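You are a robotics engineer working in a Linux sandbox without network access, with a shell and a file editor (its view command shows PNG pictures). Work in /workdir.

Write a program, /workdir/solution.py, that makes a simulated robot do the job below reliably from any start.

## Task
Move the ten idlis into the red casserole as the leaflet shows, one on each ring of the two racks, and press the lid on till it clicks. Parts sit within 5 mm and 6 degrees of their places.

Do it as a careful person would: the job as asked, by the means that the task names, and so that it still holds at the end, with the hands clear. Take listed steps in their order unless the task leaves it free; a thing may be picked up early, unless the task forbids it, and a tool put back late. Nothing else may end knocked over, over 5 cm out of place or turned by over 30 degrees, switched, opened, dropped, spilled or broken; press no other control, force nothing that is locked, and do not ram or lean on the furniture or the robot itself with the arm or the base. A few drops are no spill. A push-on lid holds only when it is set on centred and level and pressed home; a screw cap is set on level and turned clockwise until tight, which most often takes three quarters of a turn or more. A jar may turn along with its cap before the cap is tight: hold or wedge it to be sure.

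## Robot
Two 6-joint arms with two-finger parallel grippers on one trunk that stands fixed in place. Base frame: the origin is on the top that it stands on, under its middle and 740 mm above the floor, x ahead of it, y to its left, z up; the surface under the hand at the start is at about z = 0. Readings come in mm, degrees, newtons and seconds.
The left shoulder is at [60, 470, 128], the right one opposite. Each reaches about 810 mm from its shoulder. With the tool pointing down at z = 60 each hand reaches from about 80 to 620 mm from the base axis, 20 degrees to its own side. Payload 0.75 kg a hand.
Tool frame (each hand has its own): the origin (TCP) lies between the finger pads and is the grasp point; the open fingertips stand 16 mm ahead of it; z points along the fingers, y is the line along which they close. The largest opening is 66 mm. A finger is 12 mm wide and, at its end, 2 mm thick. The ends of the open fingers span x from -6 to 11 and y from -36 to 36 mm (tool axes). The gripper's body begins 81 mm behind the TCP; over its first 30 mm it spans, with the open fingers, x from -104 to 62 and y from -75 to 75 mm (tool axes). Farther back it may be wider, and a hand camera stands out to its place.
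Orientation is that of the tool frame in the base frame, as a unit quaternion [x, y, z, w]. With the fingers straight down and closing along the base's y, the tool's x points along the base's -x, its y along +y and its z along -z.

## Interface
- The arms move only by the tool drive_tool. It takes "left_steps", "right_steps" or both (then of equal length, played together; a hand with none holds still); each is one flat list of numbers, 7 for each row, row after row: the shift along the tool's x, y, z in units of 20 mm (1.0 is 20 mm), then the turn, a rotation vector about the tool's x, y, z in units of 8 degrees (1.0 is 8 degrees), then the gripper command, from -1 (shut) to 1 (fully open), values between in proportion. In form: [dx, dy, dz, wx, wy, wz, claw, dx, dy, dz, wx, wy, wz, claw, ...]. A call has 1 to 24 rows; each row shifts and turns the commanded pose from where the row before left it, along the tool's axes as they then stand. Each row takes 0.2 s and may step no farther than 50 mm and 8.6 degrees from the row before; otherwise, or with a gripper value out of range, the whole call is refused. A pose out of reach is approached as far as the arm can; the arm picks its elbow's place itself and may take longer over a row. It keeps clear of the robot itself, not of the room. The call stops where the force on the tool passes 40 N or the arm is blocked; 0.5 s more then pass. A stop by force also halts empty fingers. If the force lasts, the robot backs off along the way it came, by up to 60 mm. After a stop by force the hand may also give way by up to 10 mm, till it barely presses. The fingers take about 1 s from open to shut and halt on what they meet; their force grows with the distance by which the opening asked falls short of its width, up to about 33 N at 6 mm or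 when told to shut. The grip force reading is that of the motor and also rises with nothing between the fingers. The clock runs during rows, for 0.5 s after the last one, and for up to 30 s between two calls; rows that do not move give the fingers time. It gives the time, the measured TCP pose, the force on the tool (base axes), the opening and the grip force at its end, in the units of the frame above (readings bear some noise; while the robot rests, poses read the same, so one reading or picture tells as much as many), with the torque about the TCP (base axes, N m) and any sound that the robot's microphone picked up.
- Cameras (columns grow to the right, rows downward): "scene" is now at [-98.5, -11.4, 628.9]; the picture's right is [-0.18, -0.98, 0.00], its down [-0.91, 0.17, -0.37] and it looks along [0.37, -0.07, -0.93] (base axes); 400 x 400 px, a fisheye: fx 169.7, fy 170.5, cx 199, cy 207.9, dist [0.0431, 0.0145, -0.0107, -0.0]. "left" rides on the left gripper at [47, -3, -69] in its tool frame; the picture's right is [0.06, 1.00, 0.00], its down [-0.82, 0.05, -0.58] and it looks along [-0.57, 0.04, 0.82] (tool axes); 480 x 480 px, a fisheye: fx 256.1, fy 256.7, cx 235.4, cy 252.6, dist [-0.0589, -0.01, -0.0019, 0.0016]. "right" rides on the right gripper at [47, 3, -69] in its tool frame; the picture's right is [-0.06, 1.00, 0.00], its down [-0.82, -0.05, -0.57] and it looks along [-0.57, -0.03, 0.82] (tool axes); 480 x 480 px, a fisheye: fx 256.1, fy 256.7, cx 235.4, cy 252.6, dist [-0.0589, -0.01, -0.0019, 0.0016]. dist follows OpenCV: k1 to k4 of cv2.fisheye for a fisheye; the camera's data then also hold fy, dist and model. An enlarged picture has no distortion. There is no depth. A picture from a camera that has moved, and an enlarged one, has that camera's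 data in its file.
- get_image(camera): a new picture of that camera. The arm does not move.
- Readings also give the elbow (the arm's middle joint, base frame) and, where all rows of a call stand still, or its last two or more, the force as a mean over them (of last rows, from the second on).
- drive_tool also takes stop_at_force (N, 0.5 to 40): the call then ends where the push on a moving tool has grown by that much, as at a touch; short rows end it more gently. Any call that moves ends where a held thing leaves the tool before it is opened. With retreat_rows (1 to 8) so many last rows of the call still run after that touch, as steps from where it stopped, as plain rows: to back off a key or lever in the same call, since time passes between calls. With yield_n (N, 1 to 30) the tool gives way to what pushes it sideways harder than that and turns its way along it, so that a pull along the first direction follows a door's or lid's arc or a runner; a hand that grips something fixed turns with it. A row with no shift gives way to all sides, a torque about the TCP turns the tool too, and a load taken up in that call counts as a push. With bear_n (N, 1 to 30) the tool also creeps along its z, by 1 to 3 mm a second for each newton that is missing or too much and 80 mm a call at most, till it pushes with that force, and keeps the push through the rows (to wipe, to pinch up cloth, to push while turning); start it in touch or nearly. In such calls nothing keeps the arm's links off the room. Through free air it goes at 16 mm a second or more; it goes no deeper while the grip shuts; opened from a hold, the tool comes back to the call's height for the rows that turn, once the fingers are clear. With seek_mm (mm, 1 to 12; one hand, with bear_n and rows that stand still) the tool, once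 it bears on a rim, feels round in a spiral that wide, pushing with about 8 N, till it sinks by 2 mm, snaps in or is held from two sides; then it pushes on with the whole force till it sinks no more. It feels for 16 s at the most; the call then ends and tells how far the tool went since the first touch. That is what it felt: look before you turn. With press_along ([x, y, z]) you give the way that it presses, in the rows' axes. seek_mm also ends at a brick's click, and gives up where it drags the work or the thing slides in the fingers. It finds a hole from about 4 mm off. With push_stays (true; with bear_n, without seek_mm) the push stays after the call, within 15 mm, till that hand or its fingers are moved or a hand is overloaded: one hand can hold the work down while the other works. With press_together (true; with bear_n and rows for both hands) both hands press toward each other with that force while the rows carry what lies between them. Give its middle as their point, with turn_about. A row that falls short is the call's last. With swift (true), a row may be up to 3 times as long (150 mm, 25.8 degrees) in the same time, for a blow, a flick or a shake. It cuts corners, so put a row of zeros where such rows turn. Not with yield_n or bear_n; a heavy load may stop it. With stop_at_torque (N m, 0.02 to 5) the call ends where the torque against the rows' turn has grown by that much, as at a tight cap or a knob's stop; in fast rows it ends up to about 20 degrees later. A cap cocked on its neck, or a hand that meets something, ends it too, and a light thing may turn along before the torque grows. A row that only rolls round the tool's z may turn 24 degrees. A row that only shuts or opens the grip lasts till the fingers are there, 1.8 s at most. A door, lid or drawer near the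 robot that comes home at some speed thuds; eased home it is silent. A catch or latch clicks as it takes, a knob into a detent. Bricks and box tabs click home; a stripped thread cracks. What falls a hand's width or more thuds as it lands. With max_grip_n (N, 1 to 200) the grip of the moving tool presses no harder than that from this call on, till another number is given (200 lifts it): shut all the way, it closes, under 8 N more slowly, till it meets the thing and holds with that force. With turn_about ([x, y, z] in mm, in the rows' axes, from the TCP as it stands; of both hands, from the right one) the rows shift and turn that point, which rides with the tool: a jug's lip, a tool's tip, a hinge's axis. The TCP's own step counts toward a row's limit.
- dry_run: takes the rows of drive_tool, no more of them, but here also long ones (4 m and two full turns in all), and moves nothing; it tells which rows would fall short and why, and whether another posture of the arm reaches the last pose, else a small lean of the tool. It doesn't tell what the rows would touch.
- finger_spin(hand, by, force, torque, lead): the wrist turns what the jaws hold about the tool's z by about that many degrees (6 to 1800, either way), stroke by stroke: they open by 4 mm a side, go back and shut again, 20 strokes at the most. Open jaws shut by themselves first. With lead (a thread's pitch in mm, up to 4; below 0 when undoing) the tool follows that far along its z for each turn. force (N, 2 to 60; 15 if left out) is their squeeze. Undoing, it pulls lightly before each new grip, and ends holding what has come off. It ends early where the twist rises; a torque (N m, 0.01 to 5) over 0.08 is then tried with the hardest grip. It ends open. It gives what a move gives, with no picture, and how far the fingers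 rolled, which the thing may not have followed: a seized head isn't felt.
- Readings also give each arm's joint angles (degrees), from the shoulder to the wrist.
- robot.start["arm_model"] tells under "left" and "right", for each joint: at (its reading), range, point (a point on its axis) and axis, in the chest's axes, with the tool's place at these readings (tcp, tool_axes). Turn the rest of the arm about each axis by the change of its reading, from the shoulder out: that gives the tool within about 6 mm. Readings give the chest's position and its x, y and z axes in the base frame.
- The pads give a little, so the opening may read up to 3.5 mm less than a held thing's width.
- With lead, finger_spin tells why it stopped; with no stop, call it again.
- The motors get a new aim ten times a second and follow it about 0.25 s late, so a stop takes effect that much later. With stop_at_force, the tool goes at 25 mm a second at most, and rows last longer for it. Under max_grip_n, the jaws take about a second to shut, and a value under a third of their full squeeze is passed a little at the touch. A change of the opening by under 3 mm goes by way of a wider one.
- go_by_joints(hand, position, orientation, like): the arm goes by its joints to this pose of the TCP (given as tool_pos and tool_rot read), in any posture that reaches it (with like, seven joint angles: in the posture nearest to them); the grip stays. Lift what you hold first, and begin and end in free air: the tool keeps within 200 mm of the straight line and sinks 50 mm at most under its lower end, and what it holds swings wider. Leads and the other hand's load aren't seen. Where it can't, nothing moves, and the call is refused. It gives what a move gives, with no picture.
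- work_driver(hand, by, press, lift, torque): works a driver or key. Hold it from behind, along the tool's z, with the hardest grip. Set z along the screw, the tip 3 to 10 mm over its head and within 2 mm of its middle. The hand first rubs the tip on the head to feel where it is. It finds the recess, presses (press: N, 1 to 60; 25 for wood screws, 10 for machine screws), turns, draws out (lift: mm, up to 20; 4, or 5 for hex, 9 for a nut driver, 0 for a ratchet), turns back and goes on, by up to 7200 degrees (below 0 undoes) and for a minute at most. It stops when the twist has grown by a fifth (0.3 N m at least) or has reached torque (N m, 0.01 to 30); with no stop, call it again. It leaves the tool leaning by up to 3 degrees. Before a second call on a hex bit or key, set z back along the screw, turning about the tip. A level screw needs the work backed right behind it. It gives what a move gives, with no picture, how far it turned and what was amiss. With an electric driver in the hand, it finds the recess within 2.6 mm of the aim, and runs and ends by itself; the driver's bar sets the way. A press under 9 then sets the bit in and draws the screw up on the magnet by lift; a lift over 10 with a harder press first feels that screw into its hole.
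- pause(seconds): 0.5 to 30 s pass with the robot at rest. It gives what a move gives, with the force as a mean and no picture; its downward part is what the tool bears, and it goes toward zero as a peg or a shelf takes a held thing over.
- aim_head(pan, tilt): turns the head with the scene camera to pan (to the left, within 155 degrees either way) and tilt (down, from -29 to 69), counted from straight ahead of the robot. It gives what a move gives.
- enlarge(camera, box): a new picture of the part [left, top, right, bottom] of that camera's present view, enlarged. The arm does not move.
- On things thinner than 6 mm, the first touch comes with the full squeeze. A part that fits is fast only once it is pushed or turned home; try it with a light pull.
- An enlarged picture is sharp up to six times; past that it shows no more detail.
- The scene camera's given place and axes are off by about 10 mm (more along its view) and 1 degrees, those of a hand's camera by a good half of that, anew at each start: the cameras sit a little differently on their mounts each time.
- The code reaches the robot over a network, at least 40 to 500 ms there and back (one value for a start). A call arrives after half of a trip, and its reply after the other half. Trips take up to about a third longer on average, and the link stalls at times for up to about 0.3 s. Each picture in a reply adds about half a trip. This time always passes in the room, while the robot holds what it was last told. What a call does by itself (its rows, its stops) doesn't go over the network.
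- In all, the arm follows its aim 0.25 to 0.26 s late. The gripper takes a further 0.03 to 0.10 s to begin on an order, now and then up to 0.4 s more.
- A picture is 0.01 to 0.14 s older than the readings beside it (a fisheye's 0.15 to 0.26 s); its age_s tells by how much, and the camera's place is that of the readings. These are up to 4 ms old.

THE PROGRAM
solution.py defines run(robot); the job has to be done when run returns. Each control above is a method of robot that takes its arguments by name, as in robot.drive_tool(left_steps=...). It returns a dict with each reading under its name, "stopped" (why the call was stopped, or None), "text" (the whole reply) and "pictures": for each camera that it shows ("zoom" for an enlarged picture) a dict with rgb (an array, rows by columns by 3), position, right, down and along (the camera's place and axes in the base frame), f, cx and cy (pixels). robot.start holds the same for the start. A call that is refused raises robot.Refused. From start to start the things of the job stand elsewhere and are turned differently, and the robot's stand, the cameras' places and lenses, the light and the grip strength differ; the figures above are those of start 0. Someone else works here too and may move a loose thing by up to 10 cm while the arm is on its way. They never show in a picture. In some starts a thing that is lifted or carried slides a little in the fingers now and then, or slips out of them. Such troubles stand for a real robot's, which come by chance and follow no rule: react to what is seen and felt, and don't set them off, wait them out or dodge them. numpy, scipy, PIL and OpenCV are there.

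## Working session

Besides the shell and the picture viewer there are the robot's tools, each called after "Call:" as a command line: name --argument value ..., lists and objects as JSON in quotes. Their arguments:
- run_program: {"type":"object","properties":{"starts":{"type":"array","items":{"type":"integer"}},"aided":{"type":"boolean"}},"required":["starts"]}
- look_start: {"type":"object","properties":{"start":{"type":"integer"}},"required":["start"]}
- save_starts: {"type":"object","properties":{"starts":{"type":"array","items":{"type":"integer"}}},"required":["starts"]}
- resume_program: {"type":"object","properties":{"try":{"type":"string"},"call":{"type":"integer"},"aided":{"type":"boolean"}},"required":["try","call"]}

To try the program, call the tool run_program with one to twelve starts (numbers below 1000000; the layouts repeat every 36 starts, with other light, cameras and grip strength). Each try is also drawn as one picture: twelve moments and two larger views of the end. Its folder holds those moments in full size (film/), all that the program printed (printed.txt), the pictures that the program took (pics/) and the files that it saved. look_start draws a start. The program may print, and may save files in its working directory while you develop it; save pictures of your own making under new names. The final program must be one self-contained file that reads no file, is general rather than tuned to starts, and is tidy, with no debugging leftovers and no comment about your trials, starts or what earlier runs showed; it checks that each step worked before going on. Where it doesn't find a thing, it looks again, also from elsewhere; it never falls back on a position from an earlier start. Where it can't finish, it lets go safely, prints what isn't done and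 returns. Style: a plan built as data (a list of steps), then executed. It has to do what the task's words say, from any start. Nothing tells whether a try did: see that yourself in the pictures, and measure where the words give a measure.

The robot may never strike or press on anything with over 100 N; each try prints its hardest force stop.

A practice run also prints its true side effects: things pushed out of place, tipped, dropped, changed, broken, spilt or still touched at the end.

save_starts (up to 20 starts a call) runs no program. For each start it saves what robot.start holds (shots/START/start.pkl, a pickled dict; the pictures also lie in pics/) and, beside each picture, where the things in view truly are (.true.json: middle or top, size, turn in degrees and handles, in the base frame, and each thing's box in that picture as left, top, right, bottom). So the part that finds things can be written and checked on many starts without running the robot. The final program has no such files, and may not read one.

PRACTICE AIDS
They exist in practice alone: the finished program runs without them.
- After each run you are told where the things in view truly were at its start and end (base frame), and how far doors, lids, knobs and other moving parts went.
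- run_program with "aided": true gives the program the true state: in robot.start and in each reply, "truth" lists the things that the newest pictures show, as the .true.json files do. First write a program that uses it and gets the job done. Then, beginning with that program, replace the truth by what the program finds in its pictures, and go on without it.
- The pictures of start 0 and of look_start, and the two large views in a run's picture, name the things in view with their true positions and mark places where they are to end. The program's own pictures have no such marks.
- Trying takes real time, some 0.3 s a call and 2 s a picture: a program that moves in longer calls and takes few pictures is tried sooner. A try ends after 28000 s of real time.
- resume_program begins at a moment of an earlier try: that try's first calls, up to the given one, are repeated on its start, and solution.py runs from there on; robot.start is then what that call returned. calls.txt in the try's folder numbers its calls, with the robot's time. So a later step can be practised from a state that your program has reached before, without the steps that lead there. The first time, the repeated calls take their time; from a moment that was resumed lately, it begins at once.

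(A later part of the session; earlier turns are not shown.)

View /workdir/tmp/a.png

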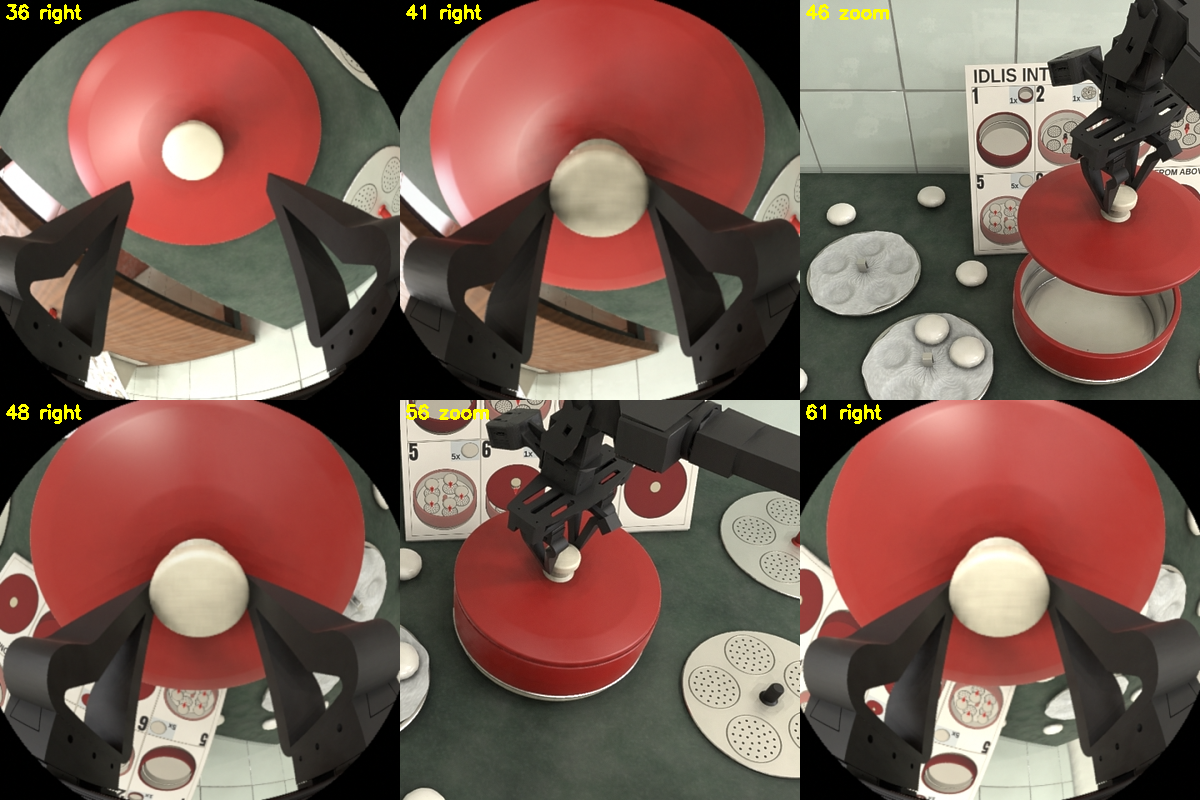

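```bash
cd /workdir && cat build.sh && wc -l src/*.py && cat src/geo.py src/kinds.py src/view.py
```

```text
#!/bin/sh
cd /workdir && cat src/geo.py src/kinds.py src/view.py src/hand.py src/sight.py src/calib.py src/world.py src/plan.py src/job.py > tmp/core.py && cat tmp/core.py tmp/dbg.py > tmp/lib.py && cat tmp/lib.py "$1" > solution.py
   69 src/calib.py
  153 src/geo.py
  138 src/hand.py
  206 src/job.py
   51 src/kinds.py
   88 src/plan.py
   99 src/sight.py
  228 src/view.py
   82 src/world.py
 1114 total
import copy
from dataclasses import dataclass
from typing import NamedTuple

import cv2
import numpy as np
from scipy import ndimage, spatial
from scipy.spatial.transform import Rotation


class Trouble(Exception):
    """A step did not work out; the message says what was seen or felt."""


# ---------------------------------------------------------------- geometry

def turn(axis, degrees):
    angle = np.radians(degrees)
    i = "xyz".index(axis)
    j, k = (i + 1) % 3, (i + 2) % 3
    axes = np.zeros(np.shape(angle) + (3, 3))
    axes[..., i, i] = 1
    axes[..., j, j] = axes[..., k, k] = np.cos(angle)
    axes[..., k, j], axes[..., j, k] = np.sin(angle), -np.sin(angle)
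    return axes


def frame(place=(0, 0, 0), axes=np.eye(3)):
    pose = np.zeros(np.broadcast_shapes(np.shape(place)[:-1], np.shape(axes)[:-2]) + (4, 4))
    pose[..., :3, :3], pose[..., :3, 3], pose[..., 3, 3] = axes, place, 1
    return pose


def carry(pose, points):
    return np.asarray(points, float) @ pose[:3, :3].T + pose[:3, 3]


def nudged(pose, change):
    """The pose shifted by change[:3] (mm) and turned about its origin by change[3:] (degrees)."""
    spin = cv2.Rodrigues(np.radians(np.asarray(change[3:], float)))[0]
    return frame(pose[:3, 3] + change[:3], spin @ pose[:3, :3])


def raised(pose, height):
    return frame([0, 0, height]) @ pose


def change_between(old, new):
    spin = Rotation.from_matrix(new[..., :3, :3] @ np.swapaxes(old[..., :3, :3], -1, -2))
    return np.concatenate([new[..., :3, 3] - old[..., :3, 3], spin.as_rotvec(degrees=True)], axis=-1)


def tilt_of(pose):
    return np.degrees(np.arccos(min(abs(pose[2, 2]), 1)))


def heading_of(pose):
    return np.degrees(np.arctan2(-pose[0, 1], pose[1, 1]))


def level(pose, height):
    """The pose set upright at a height."""
    return frame([*pose[:2, 3], height], turn("z", heading_of(pose)))


def apart(first, second):
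    """The level distance between two poses."""
    return np.hypot(*(first[:2, 3] - second[:2, 3]))


def circle(radius, z=0.0, count=120):
    angle = np.arange(count) * 2 * np.pi / count
    return np.c_[radius * np.cos(angle), radius * np.sin(angle), np.full(count, float(z))]


def unit(vectors):
    return vectors / (np.linalg.norm(vectors, axis=-1, keepdims=True) + 1e-12)


def wrap(degrees, period=360):
    return (degrees + period / 2) % period - period / 2


def trust(misses, noise):
    """Weights for a least-squares fit that pays little heed to outliers."""
    return 1 / (noise**2 + misses**2 / 4)


# ---------------------------------------------------------------- the arms' build

SHOULDER = {"left": np.array([60.0, 470.0, 128.0]), "right": np.array([60.0, -470.0, 128.0])}
UPPER_ARM, UPPER_ARM_SLANT, FOREARM, HAND_LENGTH = 305.9, 11.3, 300.0, 199.7


def tool_axes(yaw, pitch=0.0):
    """Fingers down, then leaning by pitch away from the hand camera, then turned by yaw."""
    return turn("z", yaw) @ turn("y", 180 - pitch)


def bearing(side, place):
    x, y = place[:2] - SHOULDER[side][:2]
    return np.degrees(np.arctan2(y, x))


def joints_for(side, pose):
    """Swing, lift, elbow, roll, bend and spin for a tool pose, or for a stack of them."""
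    wrist = pose[..., :3, 3] - HAND_LENGTH * pose[..., :3, 2] - SHOULDER[side]
    span = np.clip(np.linalg.norm(wrist, axis=-1), 10, UPPER_ARM + FOREARM - 1e-3)
    swing = np.degrees(np.arctan2(wrist[..., 1], wrist[..., 0]))
    lean = np.degrees(np.arctan2(np.hypot(wrist[..., 0], wrist[..., 1]), wrist[..., 2]))
    upper = lean - np.degrees(np.arccos((UPPER_ARM**2 + span**2 - FOREARM**2) / (2 * UPPER_ARM * span)))
    fore = lean + np.degrees(np.arccos((FOREARM**2 + span**2 - UPPER_ARM**2) / (2 * FOREARM * span)))
    rest = turn("y", -fore) @ turn("z", -swing) @ pose[..., :3, :3]
    roll = np.degrees(np.arctan2(rest[..., 1, 2], rest[..., 0, 2]))
    bend = np.degrees(np.arccos(np.clip(rest[..., 2, 2], -1, 1)))
    spin = np.degrees(np.arctan2(rest[..., 2, 1], -rest[..., 2, 0]))
    lift = upper - UPPER_ARM_SLANT
    return np.stack([swing, lift, fore - lift, roll, bend, spin], axis=-1)


def pose_for(side, joints):
    swing, lift, elbow, roll, bend, spin = np.moveaxis(joints, -1, 0)
    upper = turn("z", swing) @ turn("y", lift + UPPER_ARM_SLANT)
    fore = turn("z", swing) @ turn("y", lift + elbow)
    axes = fore @ turn("z", roll) @ turn("y", bend) @ turn("z", spin)
    return frame(SHOULDER[side] + UPPER_ARM * upper[..., 2] + FOREARM * fore[..., 2] + HAND_LENGTH * axes[..., 2], axes)


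def sweep(side, start, end, step=35.0):
    """Poses from start to end that circle the shoulder and keep the tool's lean while it turns."""
    def polar(pose):
        swing, yaw = bearing(side, pose[:3, 3]), heading_of(pose)
        lean = Rotation.from_matrix(tool_axes(yaw).T @ pose[:3, :3]).as_rotvec()
        return np.r_[np.hypot(*(pose[:2, 3] - SHOULDER[side][:2])), swing, pose[2, 3], wrap(yaw - swing), lean]

    def between(count):
        radius, swing, z, yaw, *lean = np.linspace(polar(start), polar(end), count + 1).T
        level = SHOULDER[side][:2] + radius[:, None] * turn("z", swing)[:, :2, 0]
        return frame(np.c_[level, z], tool_axes(swing + yaw) @ Rotation.from_rotvec(np.transpose(lean)).as_matrix())

    sketch = between(8)
    changes = change_between(sketch[:-1], sketch[1:])
    rows = max(np.linalg.norm(changes[:, :3], axis=1).max() / step, np.linalg.norm(changes[:, 3:], axis=1).max() / 7)
    return between(max(1, int(np.ceil(8 * rows))))[1:]


def finger_points(opening):
    """Points on the edges of the two fingers, in the tool frame; one set for each finger."""
    tip = np.array([[x, y, 16] for x in (-1, 4, 9) for y in (0, 2)], float)
    root = np.array([[x, y, -38] for x in (-26, 3, 31) for y in (0, 28)], float)
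    rising = [tip + (root - tip) * part for part in (0, 0.07, 0.15, 0.25, 0.37, 0.5, 0.66, 0.83, 1)]
    finger = np.vstack(rising + [root - [0, 0, back] for back in (11, 22, 33)]) + [0, opening / 2, 0]
    return finger, finger * [1, -1, 1]


# ---------------------------------------------------------------- the things of the job

BRIGHT, RED, PALE = (0.7, 0.3, 0.0), (1.0, -1.0, 0.0), (-1.0, 1.0, 0.0)


@dataclass(eq=False)
class Kind:
    """A round thing. Its frame lies in the middle of its foot; lengths are in mm."""
    name: str
    profile: list      # (radius, height) of the edges that form its outline; the widest comes first
    tint: tuple        # the mix of red, green and blue that falls across that outline
    solids: list       # (inner radius, outer radius, bottom, top) of the rings that it fills
    grasp_height: float = 0.0
    grasp_width: float = 0.0
    grip_force: float = 0.0

    def __post_init__(self):
        self.radius = max(solid[1] for solid in self.solids)
        self.outline = np.vstack([circle(radius, z, 96) for radius, z in self.profile])
        self.hull = np.vstack([circle(outer, z, 8 + int(outer / 3)) for _, outer, *ends in self.solids for z in ends])
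        self.grasp_point = np.array([0, 0, self.grasp_height])


@dataclass(eq=False)
class Thing:
    kind: Kind
    pose: np.ndarray

    @property
    def name(self):
        return self.kind.name


IDLI_PROFILE = [(27.1 * np.cos(angle), 12 + 12.5 * np.sin(angle))
                for angle in np.radians([0, -12, 12, -25, 25, -40, 40, -55, 55, -70, 70])]
IDLI = Kind("idli", IDLI_PROFILE, BRIGHT, [(0, 26.5, 6, 18), (0, 18, 0, 24)], 12, 52, 10)
SMALL_RACK = Kind("small rack", [(100.8, 3.7)], BRIGHT, [(0, 100.5, 0, 0), (0, 9, 0, 31)], 18, 16, 200)
LARGE_RACK = Kind("large rack", [(109.7, 3.5)], BRIGHT, [(0, 109.5, 0, 0), (0, 9, 0, 31)], 18, 16, 200)
LID = Kind("lid", [(121.3, 12), (121.3, 14)], RED, [(0, 122, 10, 16), (0, 112, 0, 20), (0, 60, 0, 28), (0, 21, 0, 54)],
           46, 40, 200)
CASSEROLE = Kind("casserole", [(112.6, 86)], PALE, [(113, 122, 0, 90), (104, 122, 0, 52), (0, 122, 0, 2)])
PLATE = Kind("steamer plate", [(96, 5)], BRIGHT, [(0, 97, 0, 8), (0, 10, 0, 34)])
RACKS = (SMALL_RACK, LARGE_RACK)

RACK_THICKNESS = 4.7
RINGS = circle(63.0, RACK_THICKNESS, 5)
RING_HOLES = np.vstack([circle(7, count=5), circle(15, count=10), circle(23, count=15)])
HOLES = (RINGS[:, None] + RING_HOLES).reshape(-1, 3)
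SEAT_HEIGHT = {SMALL_RACK: 10.0, LARGE_RACK: 52.0, LID: 82.0}


# ---------------------------------------------------------------- pictures

class View:
    """A picture with its lens and the camera's pose (right, down, along) in the base frame."""

    def __init__(self, picture, camera=None):
        rgb = np.asarray(picture["rgb"], np.float32)
        self.rgb = rgb * np.float32(200 / max(np.percentile(rgb[..., 0], 98), 120))
        self.clear = np.ones(rgb.shape[:2], np.float32)
        axes = np.array([picture["right"], picture["down"], picture["along"]], float).T
        self.camera, self.reported = camera, frame(picture["position"], Rotation.from_matrix(axes).as_matrix())
        self.pose = camera.true_camera(self.reported, camera.errors) if camera else self.reported
        self.focal = np.array([picture["f"], picture.get("fy", picture["f"])])
        self.middle = np.array([picture["cx"], picture["cy"]])
        self.lens = np.asarray(picture["dist"], float) if "dist" in picture else None

    @property
    def eye(self):
        return self.pose[:3, 3]

    def project(self, points):
        local = (np.asarray(points, float) - self.eye) @ self.pose[:3, :3]
        if self.lens is None:
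            return local[..., :2] / np.maximum(local[..., 2:], 1e-3) * self.focal + self.middle
        aside = np.hypot(local[..., 0], local[..., 1]) + 1e-9
        angle = np.minimum(np.arctan2(aside, local[..., 2]), 1.5)
        square, (k1, k2, k3, k4) = angle**2, self.lens
        bent = angle * (1 + square * (k1 + square * (k2 + square * (k3 + square * k4))))
        return local[..., :2] * (bent / aside)[..., None] * self.focal + self.middle

    def layer(self, tint):
        return self.rgb @ np.float32(tint)

    def read(self, layer, pixels):
        grid = np.float32(pixels if pixels.ndim == 3 else pixels[None]).clip(-9, 9999)
        values = cv2.remap(layer, grid, None, cv2.INTER_LINEAR)
        return values if pixels.ndim == 3 else values[0]

    def shows(self, pixels):
        return self.read(self.clear, pixels) > 0.99

    def hide(self, points):
        """Marks the part of the picture that a convex body with these points covers."""
        cv2.fillConvexPoly(self.clear, cv2.convexHull(self.project(points).round().astype(np.int32)), 0)

    def flat_pixels(self, pose, half, step):
        """Where a square grid in the pose's xy plane lies in the picture (rows along y), and its scale."""
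        scale = np.arange(-half, half + step / 2, step)
        x, y = np.meshgrid(scale, scale)
        return self.project(carry(pose, np.dstack([x, y, np.zeros_like(x)]))), scale


class Marks(NamedTuple):
    """Points of a thing, the pixels where they show, and the direction in which each was measured."""
    points: np.ndarray
    pixels: np.ndarray
    across: np.ndarray

    def misses(self, view, pose):
        return ((view.project(carry(pose, self.points)) - self.pixels) * self.across).sum(axis=1)

    def slopes(self, view, pose):
        """How the misses change as the pose is nudged."""
        points = carry(pose, self.points)
        shifted = view.project(points + 0.1 * np.eye(3)[:, None]) - view.project(points)
        slope = (shifted * self.across).sum(axis=2).T / 0.1
        return np.c_[slope, np.radians(np.cross(points - pose[:3, 3], slope))]


class Fit(NamedTuple):
    """A pose found in a picture; shown and matched are the shares in view and, of that, in agreement."""
    pose: np.ndarray
    marks: Marks
    shown: float
    matched: float


def solve_pose(view, pose, marks, prior, slack, noise):
    """The pose that agrees best with the marks, held near the prior within slack (mm and degrees)."""
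    slopes, stiffness = marks.slopes(view, pose), 1 / np.square(slack)
    first, before, change = marks.misses(view, pose), change_between(prior, pose), np.zeros(6)
    for softness in (4, 2, 1, 1, 1, 1):
        weighted = slopes.T * trust(first + slopes @ change, softness * noise)
        change = -np.linalg.solve(weighted @ slopes + np.diag(stiffness), weighted @ first + stiffness * before)
    return nudged(pose, change)


def find_edges(view, layer, pixels, across, reach):
    """Along each direction, the steepest fall of the layer within reach: its offset and its steepness."""
    step = 0.25
    offsets = np.arange(-reach - 2, reach + 2 + step / 2, step)
    lines = pixels[:, None] + offsets[:, None] * across[:, None]
    fall = -ndimage.gaussian_filter1d(view.read(layer, lines), 0.7 / step, axis=1, order=1) / step
    peak = (fall >= np.roll(fall, 1, 1)) & (fall > np.roll(fall, -1, 1)) & (abs(offsets) <= reach)
    fall = fall * peak * view.shows(lines)
    best = (np.sqrt(np.maximum(fall, 0)) * (1 - 0.5 * (offsets / reach)**2)).argmax(axis=1)
    return offsets[best], fall[np.arange(len(best)), best]


def fit_outline(view, kind, prior, slack, reach=6.0):
    """Follows the outline of a thing from a pose that is right within about reach."""
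    layer, across, pose = view.layer(kind.tint), circle(1, count=72)[:, :2], prior
    slack = np.r_[slack[:5], 0.1]
    scale = view.focal[0] / np.linalg.norm(prior[:3, 3] - view.eye)
    for width in np.maximum(scale * reach * np.array([1, 0.6, 0.3, 0, 0]), 2.0):
        outline = view.project(carry(pose, kind.outline))
        farthest = (outline @ across.T).argmax(axis=0)
        pixels = outline[farthest]
        offset, fall = find_edges(view, layer, pixels, across, width)
        shown = view.shows(pixels + 2 * across) & view.shows(pixels - 2 * across)
        good = shown & (fall > 2.5)
        marks = Marks(kind.outline[farthest][good], (pixels + offset[:, None] * across)[good], across[good])
        if good.sum() < 12:
            return Fit(prior, marks, shown.mean(), 0.0)
        pose = solve_pose(view, pose, marks, prior, slack, max(0.6, width / 4))
    close = abs(marks.misses(view, pose)) < max(0.8, 0.6 * scale)
    return Fit(pose, marks, shown.mean(), close.sum() / shown.sum())


def find_round(view, kind, around, half, count):
    """Up to count poses near another, in its plane, where the picture shows a ring like this kind's outline."""
    radius, height = kind.profile[0]
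    step = max(1.0, half / 250, radius / 60)
    pixels, scale = view.flat_pixels(around @ frame([0, 0, height]), half + radius + 10, step)
    flat = cv2.GaussianBlur(view.read(view.layer(kind.tint), pixels), (0, 0), 1.2)
    shown = cv2.erode(view.shows(pixels).astype(np.float32), np.ones((5, 5)))
    slope = np.dstack([cv2.Sobel(flat, cv2.CV_32F, *order) / 8 for order in ((1, 0), (0, 1))])
    steep = np.linalg.norm(slope, axis=2)
    slope *= (shown / (cv2.dilate(steep, np.ones((3, 3))) + 3))[..., None]
    side = int(1.2 * radius / step) + 2
    spokes = np.dstack(np.mgrid[-side:side + 1, -side:side + 1][::-1]) * step
    length = np.linalg.norm(spokes, axis=2)
    score = 0
    for grown in (0.95, 1.0, 1.05, 1.1):
        band = np.exp(-((length - grown * radius) / step)**2 / 4)
        kernel = (-unit(spokes) * (band / band.sum())[..., None]).astype(np.float32)
        score = np.maximum(score, sum(cv2.filter2D(slope[..., i], -1, kernel[..., i]) for i in range(2)))
    score[np.hypot(*np.meshgrid(scale, scale)) > half] = 0
    size = int(radius / step) | 1
    row, column = np.nonzero((score == cv2.dilate(score, np.ones((size, size)))) & (score > 0.12))
    best = np.argsort(-score[row, column])[:count]
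    return [around @ frame([scale[column[i]], scale[row[i]], 0]) for i in best]


def colours_on(view, pose, points):
    pixels = view.project(carry(pose, points))
    return view.read(view.rgb, pixels)[view.shows(pixels)]


def redness(colours):
    return (colours[:, 0] - colours[:, 1]) / (colours[:, 0] + colours[:, 1] + 16)


# ---------------------------------------------------------------- racks

def find_holes(view, pose, half):
    """Small dark spots in the pose's plane, as points of that plane."""
    step = 0.5
    pixels, scale = view.flat_pixels(pose, half, step)
    grey = np.log(view.read(view.rgb.mean(axis=2), pixels) + 8)
    fine = cv2.GaussianBlur(grey, (0, 0), 0.7 / step)
    around = cv2.morphologyEx(fine, cv2.MORPH_CLOSE, cv2.getStructuringElement(cv2.MORPH_ELLIPSE, (11, 11)))
    bend = cv2.GaussianBlur(grey, (0, 0), 1.1 / step)
    xx, yy, xy = (cv2.Sobel(bend, cv2.CV_32F, *order) for order in ((2, 0), (0, 2), (1, 1)))
    spot = (xx + yy) / 2 - np.hypot((xx - yy) / 2, xy)
    peaks = (spot == cv2.dilate(spot, np.ones((9, 9)))) & (spot > 0.012) & (around - fine > 0.08) & (around > 3.6)
    peaks[[0, -1]] = peaks[:, [0, -1]] = False
    row, column = np.nonzero(peaks)

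    def between(before, after):
        return (after - before) / (2 * (2 * spot[row, column] - before - after) + 1e-9)

    x = scale[column] + step * between(spot[row, column - 1], spot[row, column + 1])
    y = scale[row] + step * between(spot[row - 1, column], spot[row + 1, column])
    return np.c_[x, y, np.zeros_like(x)]


def guess_holes(holes, half, reach):
    """Lays the pattern of five rings over the spots; gives its shift and where each of its holes should be."""
    size = 2 * int(half) + 1
    votes = np.histogram2d(holes[:, 1], holes[:, 0], size, [[-size / 2, size / 2]] * 2)[0].astype(np.float32)
    radius = np.hypot(*np.mgrid[-28:29, -28:29])
    bands = [sum(np.exp(-(radius - r * grow)**2 / 2) for r in (7, 15, 23)) for grow in (0.94, 1.0, 1.06)]
    ring = np.max([cv2.filter2D(votes, -1, (band - 0.45 * (radius < 28)).astype(np.float32)) for band in bands], 0)
    near = cv2.dilate(np.maximum(ring, 0)**2, np.ones((9, 9)))
    allowed = np.hypot(*(np.mgrid[:size, :size] - size // 2)) <= reach
    best = (-1,)
    for yaw in range(-36, 36, 3):
        middles = RINGS @ turn("z", yaw).T
        total = sum(np.roll(near, (-round(y), -round(x)), (0, 1)) for x, y, _ in middles)
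        total = cv2.GaussianBlur(total, (0, 0), 2.5) * allowed
        row, column = np.unravel_index(total.argmax(), total.shape)
        best = max(best, (total[row, column], yaw, column, row))
    _, yaw, column, row = best
    middles = RINGS @ turn("z", yaw).T + [column, row, -RACK_THICKNESS]
    for middle in middles:
        left, top = np.clip(np.round(middle[:2]).astype(int) - 7, 0, size - 15)
        patch = ring[top:top + 15, left:left + 15]
        if patch.max() > 4:
            middle[:2] = np.add([left, top], np.unravel_index(patch.argmax(), patch.shape)[::-1])
    guess = (middles[:, None] + RING_HOLES @ turn("z", yaw).T).reshape(-1, 3) - [size // 2, size // 2, 0]
    return frame([column - size // 2, row - size // 2, 0], turn("z", yaw)), guess


def fit_rack(view, prior, slack, reach=0):
    """A rack's pose from its holes. With reach it is sought that far around and at any turn; else followed."""
    half, face = 100 + reach, prior @ frame([0, 0, RACK_THICKNESS])
    spots = find_holes(view, face, half)
    if len(spots) < 6:
        return Fit(prior, None, 0.0, 0.0)
    shift, guess = guess_holes(spots, half, reach) if reach else (np.eye(4), HOLES * [1, 1, 0])
    pose = anchor = prior @ shift
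    tree, pixels = spatial.cKDTree(spots), view.project(carry(face, spots))
    for gate, noise in ((3.5, 1.5), (2.5, 0.7), (1.5, 0.4), (1.2, 0.4)):
        distance, nearest = tree.query(guess)
        hit = distance < gate
        if hit.sum() < 6:
            return Fit(prior, None, 0.0, 0.0)
        marks = Marks(np.repeat(HOLES[hit], 2, 0), np.repeat(pixels[nearest[hit]], 2, 0),
                      np.tile(np.eye(2), (hit.sum(), 1)))
        pose = solve_pose(view, pose, marks, anchor, slack, noise)
        rays = (carry(pose, HOLES) - view.eye) @ face[:3, :3]
        eye = (view.eye - face[:3, 3]) @ face[:3, :3]
        guess = eye - rays * eye[2] / rays[:, 2:]
    shown = view.shows(view.project(carry(pose, HOLES)))
    return Fit(pose, marks, shown.mean(), (hit & shown).sum() / max(shown.sum(), 1))
```

```bash
cd /workdir && cat src/hand.py src/sight.py src/calib.py
```

```text
# ---------------------------------------------------------------- moving a hand

JOINT_GRAIN = np.array([0.04, 0.05, 0.06, 0.12, 0.1, 0.3])
FULL_OPENING = 66.0
FINGERTIPS = frame([4, 0, 16])


class Lag:
    """How far each joint stays behind its command: a sag, and a friction that opposes the way it last moved."""

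    def __init__(self):
        self.mean = np.zeros((6, 3))  # beyond the usual: sag, friction, and what holds only near the last place
        self.doubt = np.tile(np.diag([0.15, 0.08, 0.2])**2, (6, 1, 1))
        self.joints = np.zeros(6)

    def mix(self, joints, ways):
        return np.c_[np.ones(6), ways, np.exp(-abs(joints - self.joints) / 3)]

    def ahead(self, joints, ways):
        reach = UPPER_ARM * np.sin(np.radians(joints[1] + UPPER_ARM_SLANT)) + FOREARM * np.sin(np.radians(joints[1:3].sum()))
        sag = np.array([0, -0.15 - 0.0018 * reach, -0.6, 0, 0, 0])
        friction = np.array([0.12, 0.05 + 0.0016 * reach, 0.45, 0.1, 0.2, 0.16])
        return sag + ways * friction + (self.mix(joints, ways) * self.mean).sum(axis=1)

    def learn(self, joints, ways, lags, told):
        """Takes in the lags found after a move, for the joints that it tells of."""
        miss, fade = lags - self.ahead(joints, ways), self.mix(joints, np.ones(6))
        self.joints, self.mean = joints, self.mean * fade
        self.doubt *= fade[:, :, None] * fade[:, None]
        self.doubt[:, 2, 2] += 0.2**2 * (1 - fade[:, 2]**2)
        self.doubt += np.diag([0.01, 0.02, 0.05])**2
        mix = self.mix(joints, ways) * told[:, None]
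        spread = np.einsum("jab,jb->ja", self.doubt, mix)
        gain = spread / ((spread * mix).sum(axis=1, keepdims=True) + 0.03**2)
        self.mean += gain * miss.clip(-1, 1)[:, None]
        self.doubt -= gain[:, :, None] * spread[:, None]


class Hand:
    """One arm with its camera. Its poses are true ones: the readings, corrected by what the cameras have shown."""
    error_spread = np.array([1.5, 1, 1.5, 3, 2, 2.5, 0.4, 0.4, 0.4])

    def __init__(self, robot, side):
        self.robot, self.side = robot, side
        self.errors = np.zeros(9)   # of the six joints' readings, then of the camera's aim
        self.ways = np.zeros(6)     # the way each joint last moved
        self.lag = Lag()
        self.opening = FULL_OPENING
        self.held = self.hold = None  # the thing in the fingers and its pose in the tool frame
        self.note(robot.start)
        self.command = self.reading
        self.mount = self.given_mount = np.linalg.inv(self.reading) @ View(robot.start["pictures"][side]).pose
        self.rest = frame(SHOULDER[side] * [1, 1, 0] + [240, 0, 240], tool_axes(0))

    def note(self, reply):
        axes = Rotation.from_quat(reply[self.side + "_tool_rot"]).as_matrix()
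        self.reading = frame(reply[self.side + "_tool_pos"], axes)
        self.width, self.posture = reply[self.side + "_grip_width"], list(reply[self.side + "_joint angles"])

    @property
    def pose(self):
        return pose_for(self.side, joints_for(self.side, self.reading) + self.errors[:6])

    def true_mount(self, errors):
        return nudged(FINGERTIPS, np.r_[0, 0, 0, errors[6:]]) @ np.linalg.inv(FINGERTIPS) @ self.mount

    def true_camera(self, reported, errors):
        joints = joints_for(self.side, reported @ np.linalg.inv(self.given_mount))
        return pose_for(self.side, joints + errors[:6]) @ self.true_mount(errors)

    def look(self):
        view = View(self.robot.get_image(camera=self.side)["pictures"][self.side], self)
        self.place_view(view)
        return view

    def place_view(self, view):
        """Gives a view its true pose and marks what the fingers and the rim of the lens hide in it."""
        view.pose = self.true_camera(view.reported, self.errors)
        view.tool = view.pose @ np.linalg.inv(self.true_mount(self.errors))
        rows, columns = np.indices(view.clear.shape)
        view.clear = np.float32(np.hypot(columns - view.middle[0], rows - view.middle[1]) < view.focal[0])
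        for finger in finger_points(self.width - 1.5):
            view.hide(carry(view.tool, finger))

    def start_afresh(self, reading):
        """Goes by the joints to a pose in free air, so that the command is known exactly again."""
        self.note(self.robot.go_by_joints(hand=self.side, position=reading[:3, 3].tolist(), like=self.posture,
                                          orientation=Rotation.from_matrix(reading[:3, :3]).as_quat().tolist()))
        self.command, self.ways = reading, np.zeros(6)

    def drive(self, commands, **options):
        """Plays poses, as the motors count them, with the present opening."""
        for first in range(0, len(commands), 24):
            chunk = np.array(commands[first:first + 24])
            before = np.concatenate([[self.command], chunk[:-1]])
            steps = change_between(before, chunk).reshape(-1, 2, 3) @ before[:, :3, :3] / [[20], [8]]
            rows = np.c_[steps.reshape(-1, 6), np.full(len(chunk), 2 * self.opening / FULL_OPENING - 1)]
            reply = self.robot.drive_tool(**{self.side + "_steps": rows.ravel().tolist()}, **options)
            self.note(reply)
            self.command = chunk[-1]
            if reply["stopped"] or np.linalg.norm(self.command[:3, 3] - self.reading[:3, 3]) > 50:
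                self.command = self.reading
                raise Trouble(f"the {self.side} arm was held up ({reply['stopped'] or 'it fell short'})")
        return reply

    def move(self, *waypoints, step=35.0, learn=True, **options):
        """Goes through the waypoints, leading each joint by its lag and resting briefly at each."""
        first, joints, commands, run = self.pose, joints_for(self.side, self.reading), [], np.zeros(6)
        for start, end in zip((first, *waypoints), waypoints):
            for aim in joints_for(self.side, sweep(self.side, start, end, step)) - self.errors[:6]:
                ways = np.where(abs(aim - joints) > JOINT_GRAIN, np.sign(aim - joints), self.ways)
                run = np.where(ways == self.ways, run, 0) + ways * (aim - joints)
                joints, self.ways = aim, ways
                commands.append(pose_for(self.side, aim + self.lag.ahead(aim, ways)))
            commands.append(commands[-1])
        reply = self.drive([*sweep(self.side, self.command, commands[0], 45.0)[:-1], *commands], **options)
        if learn:
            joints = joints_for(self.side, self.reading)
            lags = joints_for(self.side, self.command) - joints
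            LAGS.append((self.side, joints, self.ways, run, lags, self.lag.ahead(joints, self.ways), self.held and self.held.name, np.linalg.norm((self.pose - first)[:3, 3])))
            self.lag.learn(joints, self.ways, lags, run > JOINT_GRAIN)
        return reply

    def settle(self, target, aside=1.0, above=2.0, tries=4):
        """Goes to the target and trims the command until the tool rests there; tells whether it does."""
        for _ in range(tries):
            self.move(target, step=12)
            miss = (self.pose - target)[:3, 3]
            LOG("   settle", self.side, target[2, 3], miss)
            if np.hypot(*miss[:2]) < aside and abs(miss[2]) < above:
                return True
        return np.hypot(*miss[:2]) < aside + 1.5 and abs(miss[2]) < above + 2

    def set_opening(self, opening, **options):
        self.opening = opening
        return self.drive([self.command] * 2, **options)


# ---------------------------------------------------------------- finding things

LEAFLET_WIDTH, LEAFLET_DEPTH, LEAFLET_HEIGHT = 420.0, 193.0, 265.0
TABLE, TABLE_HALF = frame([400, -130, 0]), 820.0
ROUGH = np.array([15, 15, 8, 1.5, 1.5, 20])
LEVEL = np.array([15, 15, 2, 0.3, 0.3, 20])


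class Head:
    """The scene camera. It gives one sharp view of the table, stitched from enlarged parts."""
    PARTS = ([195, 110, 355, 270], [60, 120, 205, 265], [140, 180, 260, 300], [140, 110, 260, 230])
    error_spread = np.array([10, 10, 12, 1, 1, 1])

    def __init__(self, robot):
        self.robot, self.errors = robot, np.zeros(6)

    def true_camera(self, reported, errors):
        return nudged(reported, errors)

    def look(self):
        focal, size, middle = 480.0, (1400, 800), np.array([620.0, 400.0])
        rgb, filled = np.zeros(size[::-1] + (3,), np.float32), np.zeros(size[::-1], bool)
        for box in self.PARTS:
            part = self.robot.enlarge(camera="scene", box=box)["pictures"]["zoom"]
            grow = focal / part["f"]
            warp = np.c_[grow * np.eye(2), middle - grow * np.array([part["cx"], part["cy"]])]
            piece = cv2.warpAffine(np.float32(part["rgb"]), warp, size, flags=cv2.INTER_CUBIC,
                                   borderMode=cv2.BORDER_REPLICATE)
            covered = cv2.warpAffine(np.ones(np.shape(part["rgb"])[:2], np.float32), warp, size) > 0.99
            if (covered & filled).any():
                piece *= rgb[covered & filled].mean(axis=0) / piece[covered & filled].mean(axis=0)
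            rgb[covered], filled = piece[covered], filled | covered
        view = View(dict(part, rgb=rgb, f=focal, cx=middle[0], cy=middle[1]), self)
        view.clear = np.float32(filled)
        return view


def knob_kind(view, pose):
    """Tells the racks, by their red or black knobs, from the steamer plates with their grey posts."""
    knob, face = (colours_on(view, pose, circle(radius, z, 24)) for radius, z in ((3, 22), (40, 3)))
    if not len(knob) or not len(face):
        return None
    if np.median(redness(knob)) > 0.2:
        return LARGE_RACK
    return SMALL_RACK if np.median(knob) < 0.4 * np.median(face) else PLATE


def looks_like(view, kind, pose):
    """Whether the colours within a fitted outline suit the kind."""
    if kind in (*RACKS, PLATE):
        return knob_kind(view, pose) is kind
    inside = colours_on(view, pose, circle(0.6 * kind.radius, kind.profile[0][1], 36))
    if len(inside) < 6:
        return False
    if kind is IDLI:
        return np.median(inside) > 60 and np.median(redness(inside)) < 0.12
    return (np.median(redness(inside)) > 0.2) == (kind is LID)


def find_things(view, kind, around, half, count, slack):
    """Fits of up to count things of a kind within half of a pose, the clearest first."""
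    fits = []
    for guess in find_round(view, kind, around, half, count + 5):
        if kind is IDLI or looks_like(view, kind, guess):
            fit = fit_outline(view, kind, guess, slack, reach=4 + kind.radius / 12)
            if (fit.shown > 0.45 and fit.matched > (0.75 if kind is IDLI else 0.5) and looks_like(view, kind, fit.pose)
                    and all(apart(fit.pose, other.pose) > kind.radius for other in fits)):
                fits.append(fit)
    return sorted(fits, key=lambda fit: -fit.matched * np.sqrt(fit.shown))[:count]


def stood(view, kind, pose, height):
    """A pose slid along the camera's line of sight until the thing stands upright at a height."""
    sight = carry(pose, [0, 0, kind.profile[0][1]]) - view.eye
    return level(frame(sight * (height - pose[2, 3]) / sight[2]) @ pose, height)


def find_leaflet(view):
    """The pose of the standing leaflet, from where its light front meets the dark table."""
    half, layer = LEAFLET_WIDTH / 2, np.log(cv2.GaussianBlur(view.layer(BRIGHT), (0, 0), 1.0) + 8)
    along, up = np.linspace(-half + 15, half - 15, 24), np.linspace(10, 70, 6)
    edges = np.array([(y, 0) for y in along] + [(y, z) for y in (-half, half) for z in up])
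    inward = np.array([(0, 1)] * len(along) + [(y, 0) for y in (1, -1) for _ in up])

    def front(points):
        y, z = points.T
        return np.c_[(z / LEAFLET_HEIGHT - 1) * LEAFLET_DEPTH / 2, y, z]

    places = np.dstack(np.meshgrid(np.arange(500, 760, 5), np.arange(-380, 120, 5), [0])).reshape(-1, 1, 3)
    best = (0.0, None)
    for yaw in range(-12, 13, 2):
        inner, outer = (view.read(layer, view.project(places + front(edges + 5 * way * inward) @ turn("z", yaw).T))
                        for way in (1, -1))
        score = np.clip(inner - outer, 0, 0.6).mean(axis=1)
        if score.max() > best[0]:
            best = (score.max(), frame(places[score.argmax(), 0], turn("z", yaw)))
    return best[1] if best[0] > 0.25 else None


# ---------------------------------------------------------------- calibration

FINGER_EDGES = [((-1, 33, 16), (-10.3, 33, -34), 14), ((0.5, 33, 16), (7.5, 33, 16), 6),
                ((8.75, 35, 16), (15.6, 45.2, -14), 14)]


def find_mount(hand, views):
    """The camera's pose on the gripper, from the edges of the open fingers in the mean of its pictures."""
    points = np.vstack([np.linspace(start, end, count + 1)[1:] for start, end, count in FINGER_EDGES])
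    ahead = points + np.vstack([np.tile(0.1 * unit(np.subtract(end, start)), (count, 1))
                                for start, end, count in FINGER_EDGES])
    points, ahead = (np.vstack([half, half * [1, -1, 1]]) for half in (points, ahead))
    view = copy.copy(views[0])
    view.pose, view.clear = hand.given_mount, np.ones_like(view.clear)
    darkness = -np.sqrt(np.mean([other.rgb.mean(axis=2) for other in views], axis=0).clip(0))
    pixels = view.project(points)
    across = unit(view.project(ahead) - pixels)[:, ::-1] * [1, -1]
    middles = view.project(np.c_[np.full(len(points), 4), 34 * np.sign(points[:, 1]), np.zeros(len(points))])
    across *= np.sign(((pixels - middles) * across).sum(axis=1))[:, None]

    shifts = np.mgrid[-18:19:1.2, -12:13:1.2, -24:25:1.5].reshape(3, -1).T
    tried, blurred = view.project(points + shifts[:, None]), cv2.GaussianBlur(darkness, (0, 0), 1.0)
    fall = view.read(blurred, tried - 2 * across) - view.read(blurred, tried + 2 * across)
    pose = frame(shifts[np.clip(fall, -1, 1.5).mean(axis=1).argmax()])
    for reach in (4.0, 2.5):
        pixels = view.project(carry(pose, points))
        offset, _ = find_edges(view, darkness, pixels, across, reach)
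        marks = Marks(points, pixels + offset[:, None] * across, across)
        pose = solve_pose(view, pose, marks, np.eye(4), np.array([20, 20, 20, 0.3, 0.3, 0.3]), 0.5)
    if np.median(abs(marks.misses(view, pose))) > 1.0:
        raise Trouble(f"the {hand.side} camera does not show the fingertips clearly")
    return frame(FINGERTIPS[:3, 3] - carry(pose, FINGERTIPS[:3, 3])) @ hand.given_mount


def adjust(cameras, sightings, footing):
    """Finds the errors of the arms and cameras, and the things' places, under which all pictures agree.

    A sighting is (view, thing, marks); footing gives the height at which a thing rests and its doubt."""
    things = list(dict.fromkeys(thing for _, thing, _ in sightings))
    sizes = [len(camera.errors) for camera in cameras] + [6] * len(things)
    part = {owner: np.arange(end - size, end) for owner, size, end in zip(cameras + things, sizes, np.cumsum(sizes))}
    for softness in (16, 8, 4, 2, 1, 1):
        off, spread, probes = np.zeros(sum(sizes)), np.ones(sum(sizes)), {}
        for camera in cameras:
            off[part[camera]], spread[part[camera]] = camera.errors, camera.error_spread
        for thing in things:
            height, doubt = footing(thing)
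            off[part[thing]] = change_between(level(thing.pose, height), thing.pose)
            spread[part[thing]] = [50, 50, doubt, 0.1, 0.1, 5 if thing.kind in RACKS else 0.1]
        normal, pull = np.diag(1 / spread**2), off / spread**2
        for view, thing, marks in sightings:
            camera = view.camera
            if view not in probes:
                view.pose = camera.true_camera(view.reported, camera.errors)
                tried = camera.errors + 0.01 * np.eye(len(camera.errors))
                probes[view] = view.pose @ np.linalg.inv([camera.true_camera(view.reported, e) for e in tried])
            misses, slopes = marks.misses(view, thing.pose), marks.slopes(view, thing.pose)
            slopes = np.c_[slopes @ change_between(thing.pose, probes[view] @ thing.pose).T / 0.01, slopes]
            weighted = slopes.T * trust(misses, 0.6 * softness) * softness**2 * 12 / len(misses)
            both = np.r_[part[camera], part[thing]]
            normal[np.ix_(both, both)] += weighted @ slopes
            pull[both] += weighted @ misses
        step = -np.linalg.solve(normal, pull)
        for camera in cameras:
            camera.errors = camera.errors + step[part[camera]]
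        for thing in things:
            thing.pose = nudged(thing.pose, step[part[thing]])
```

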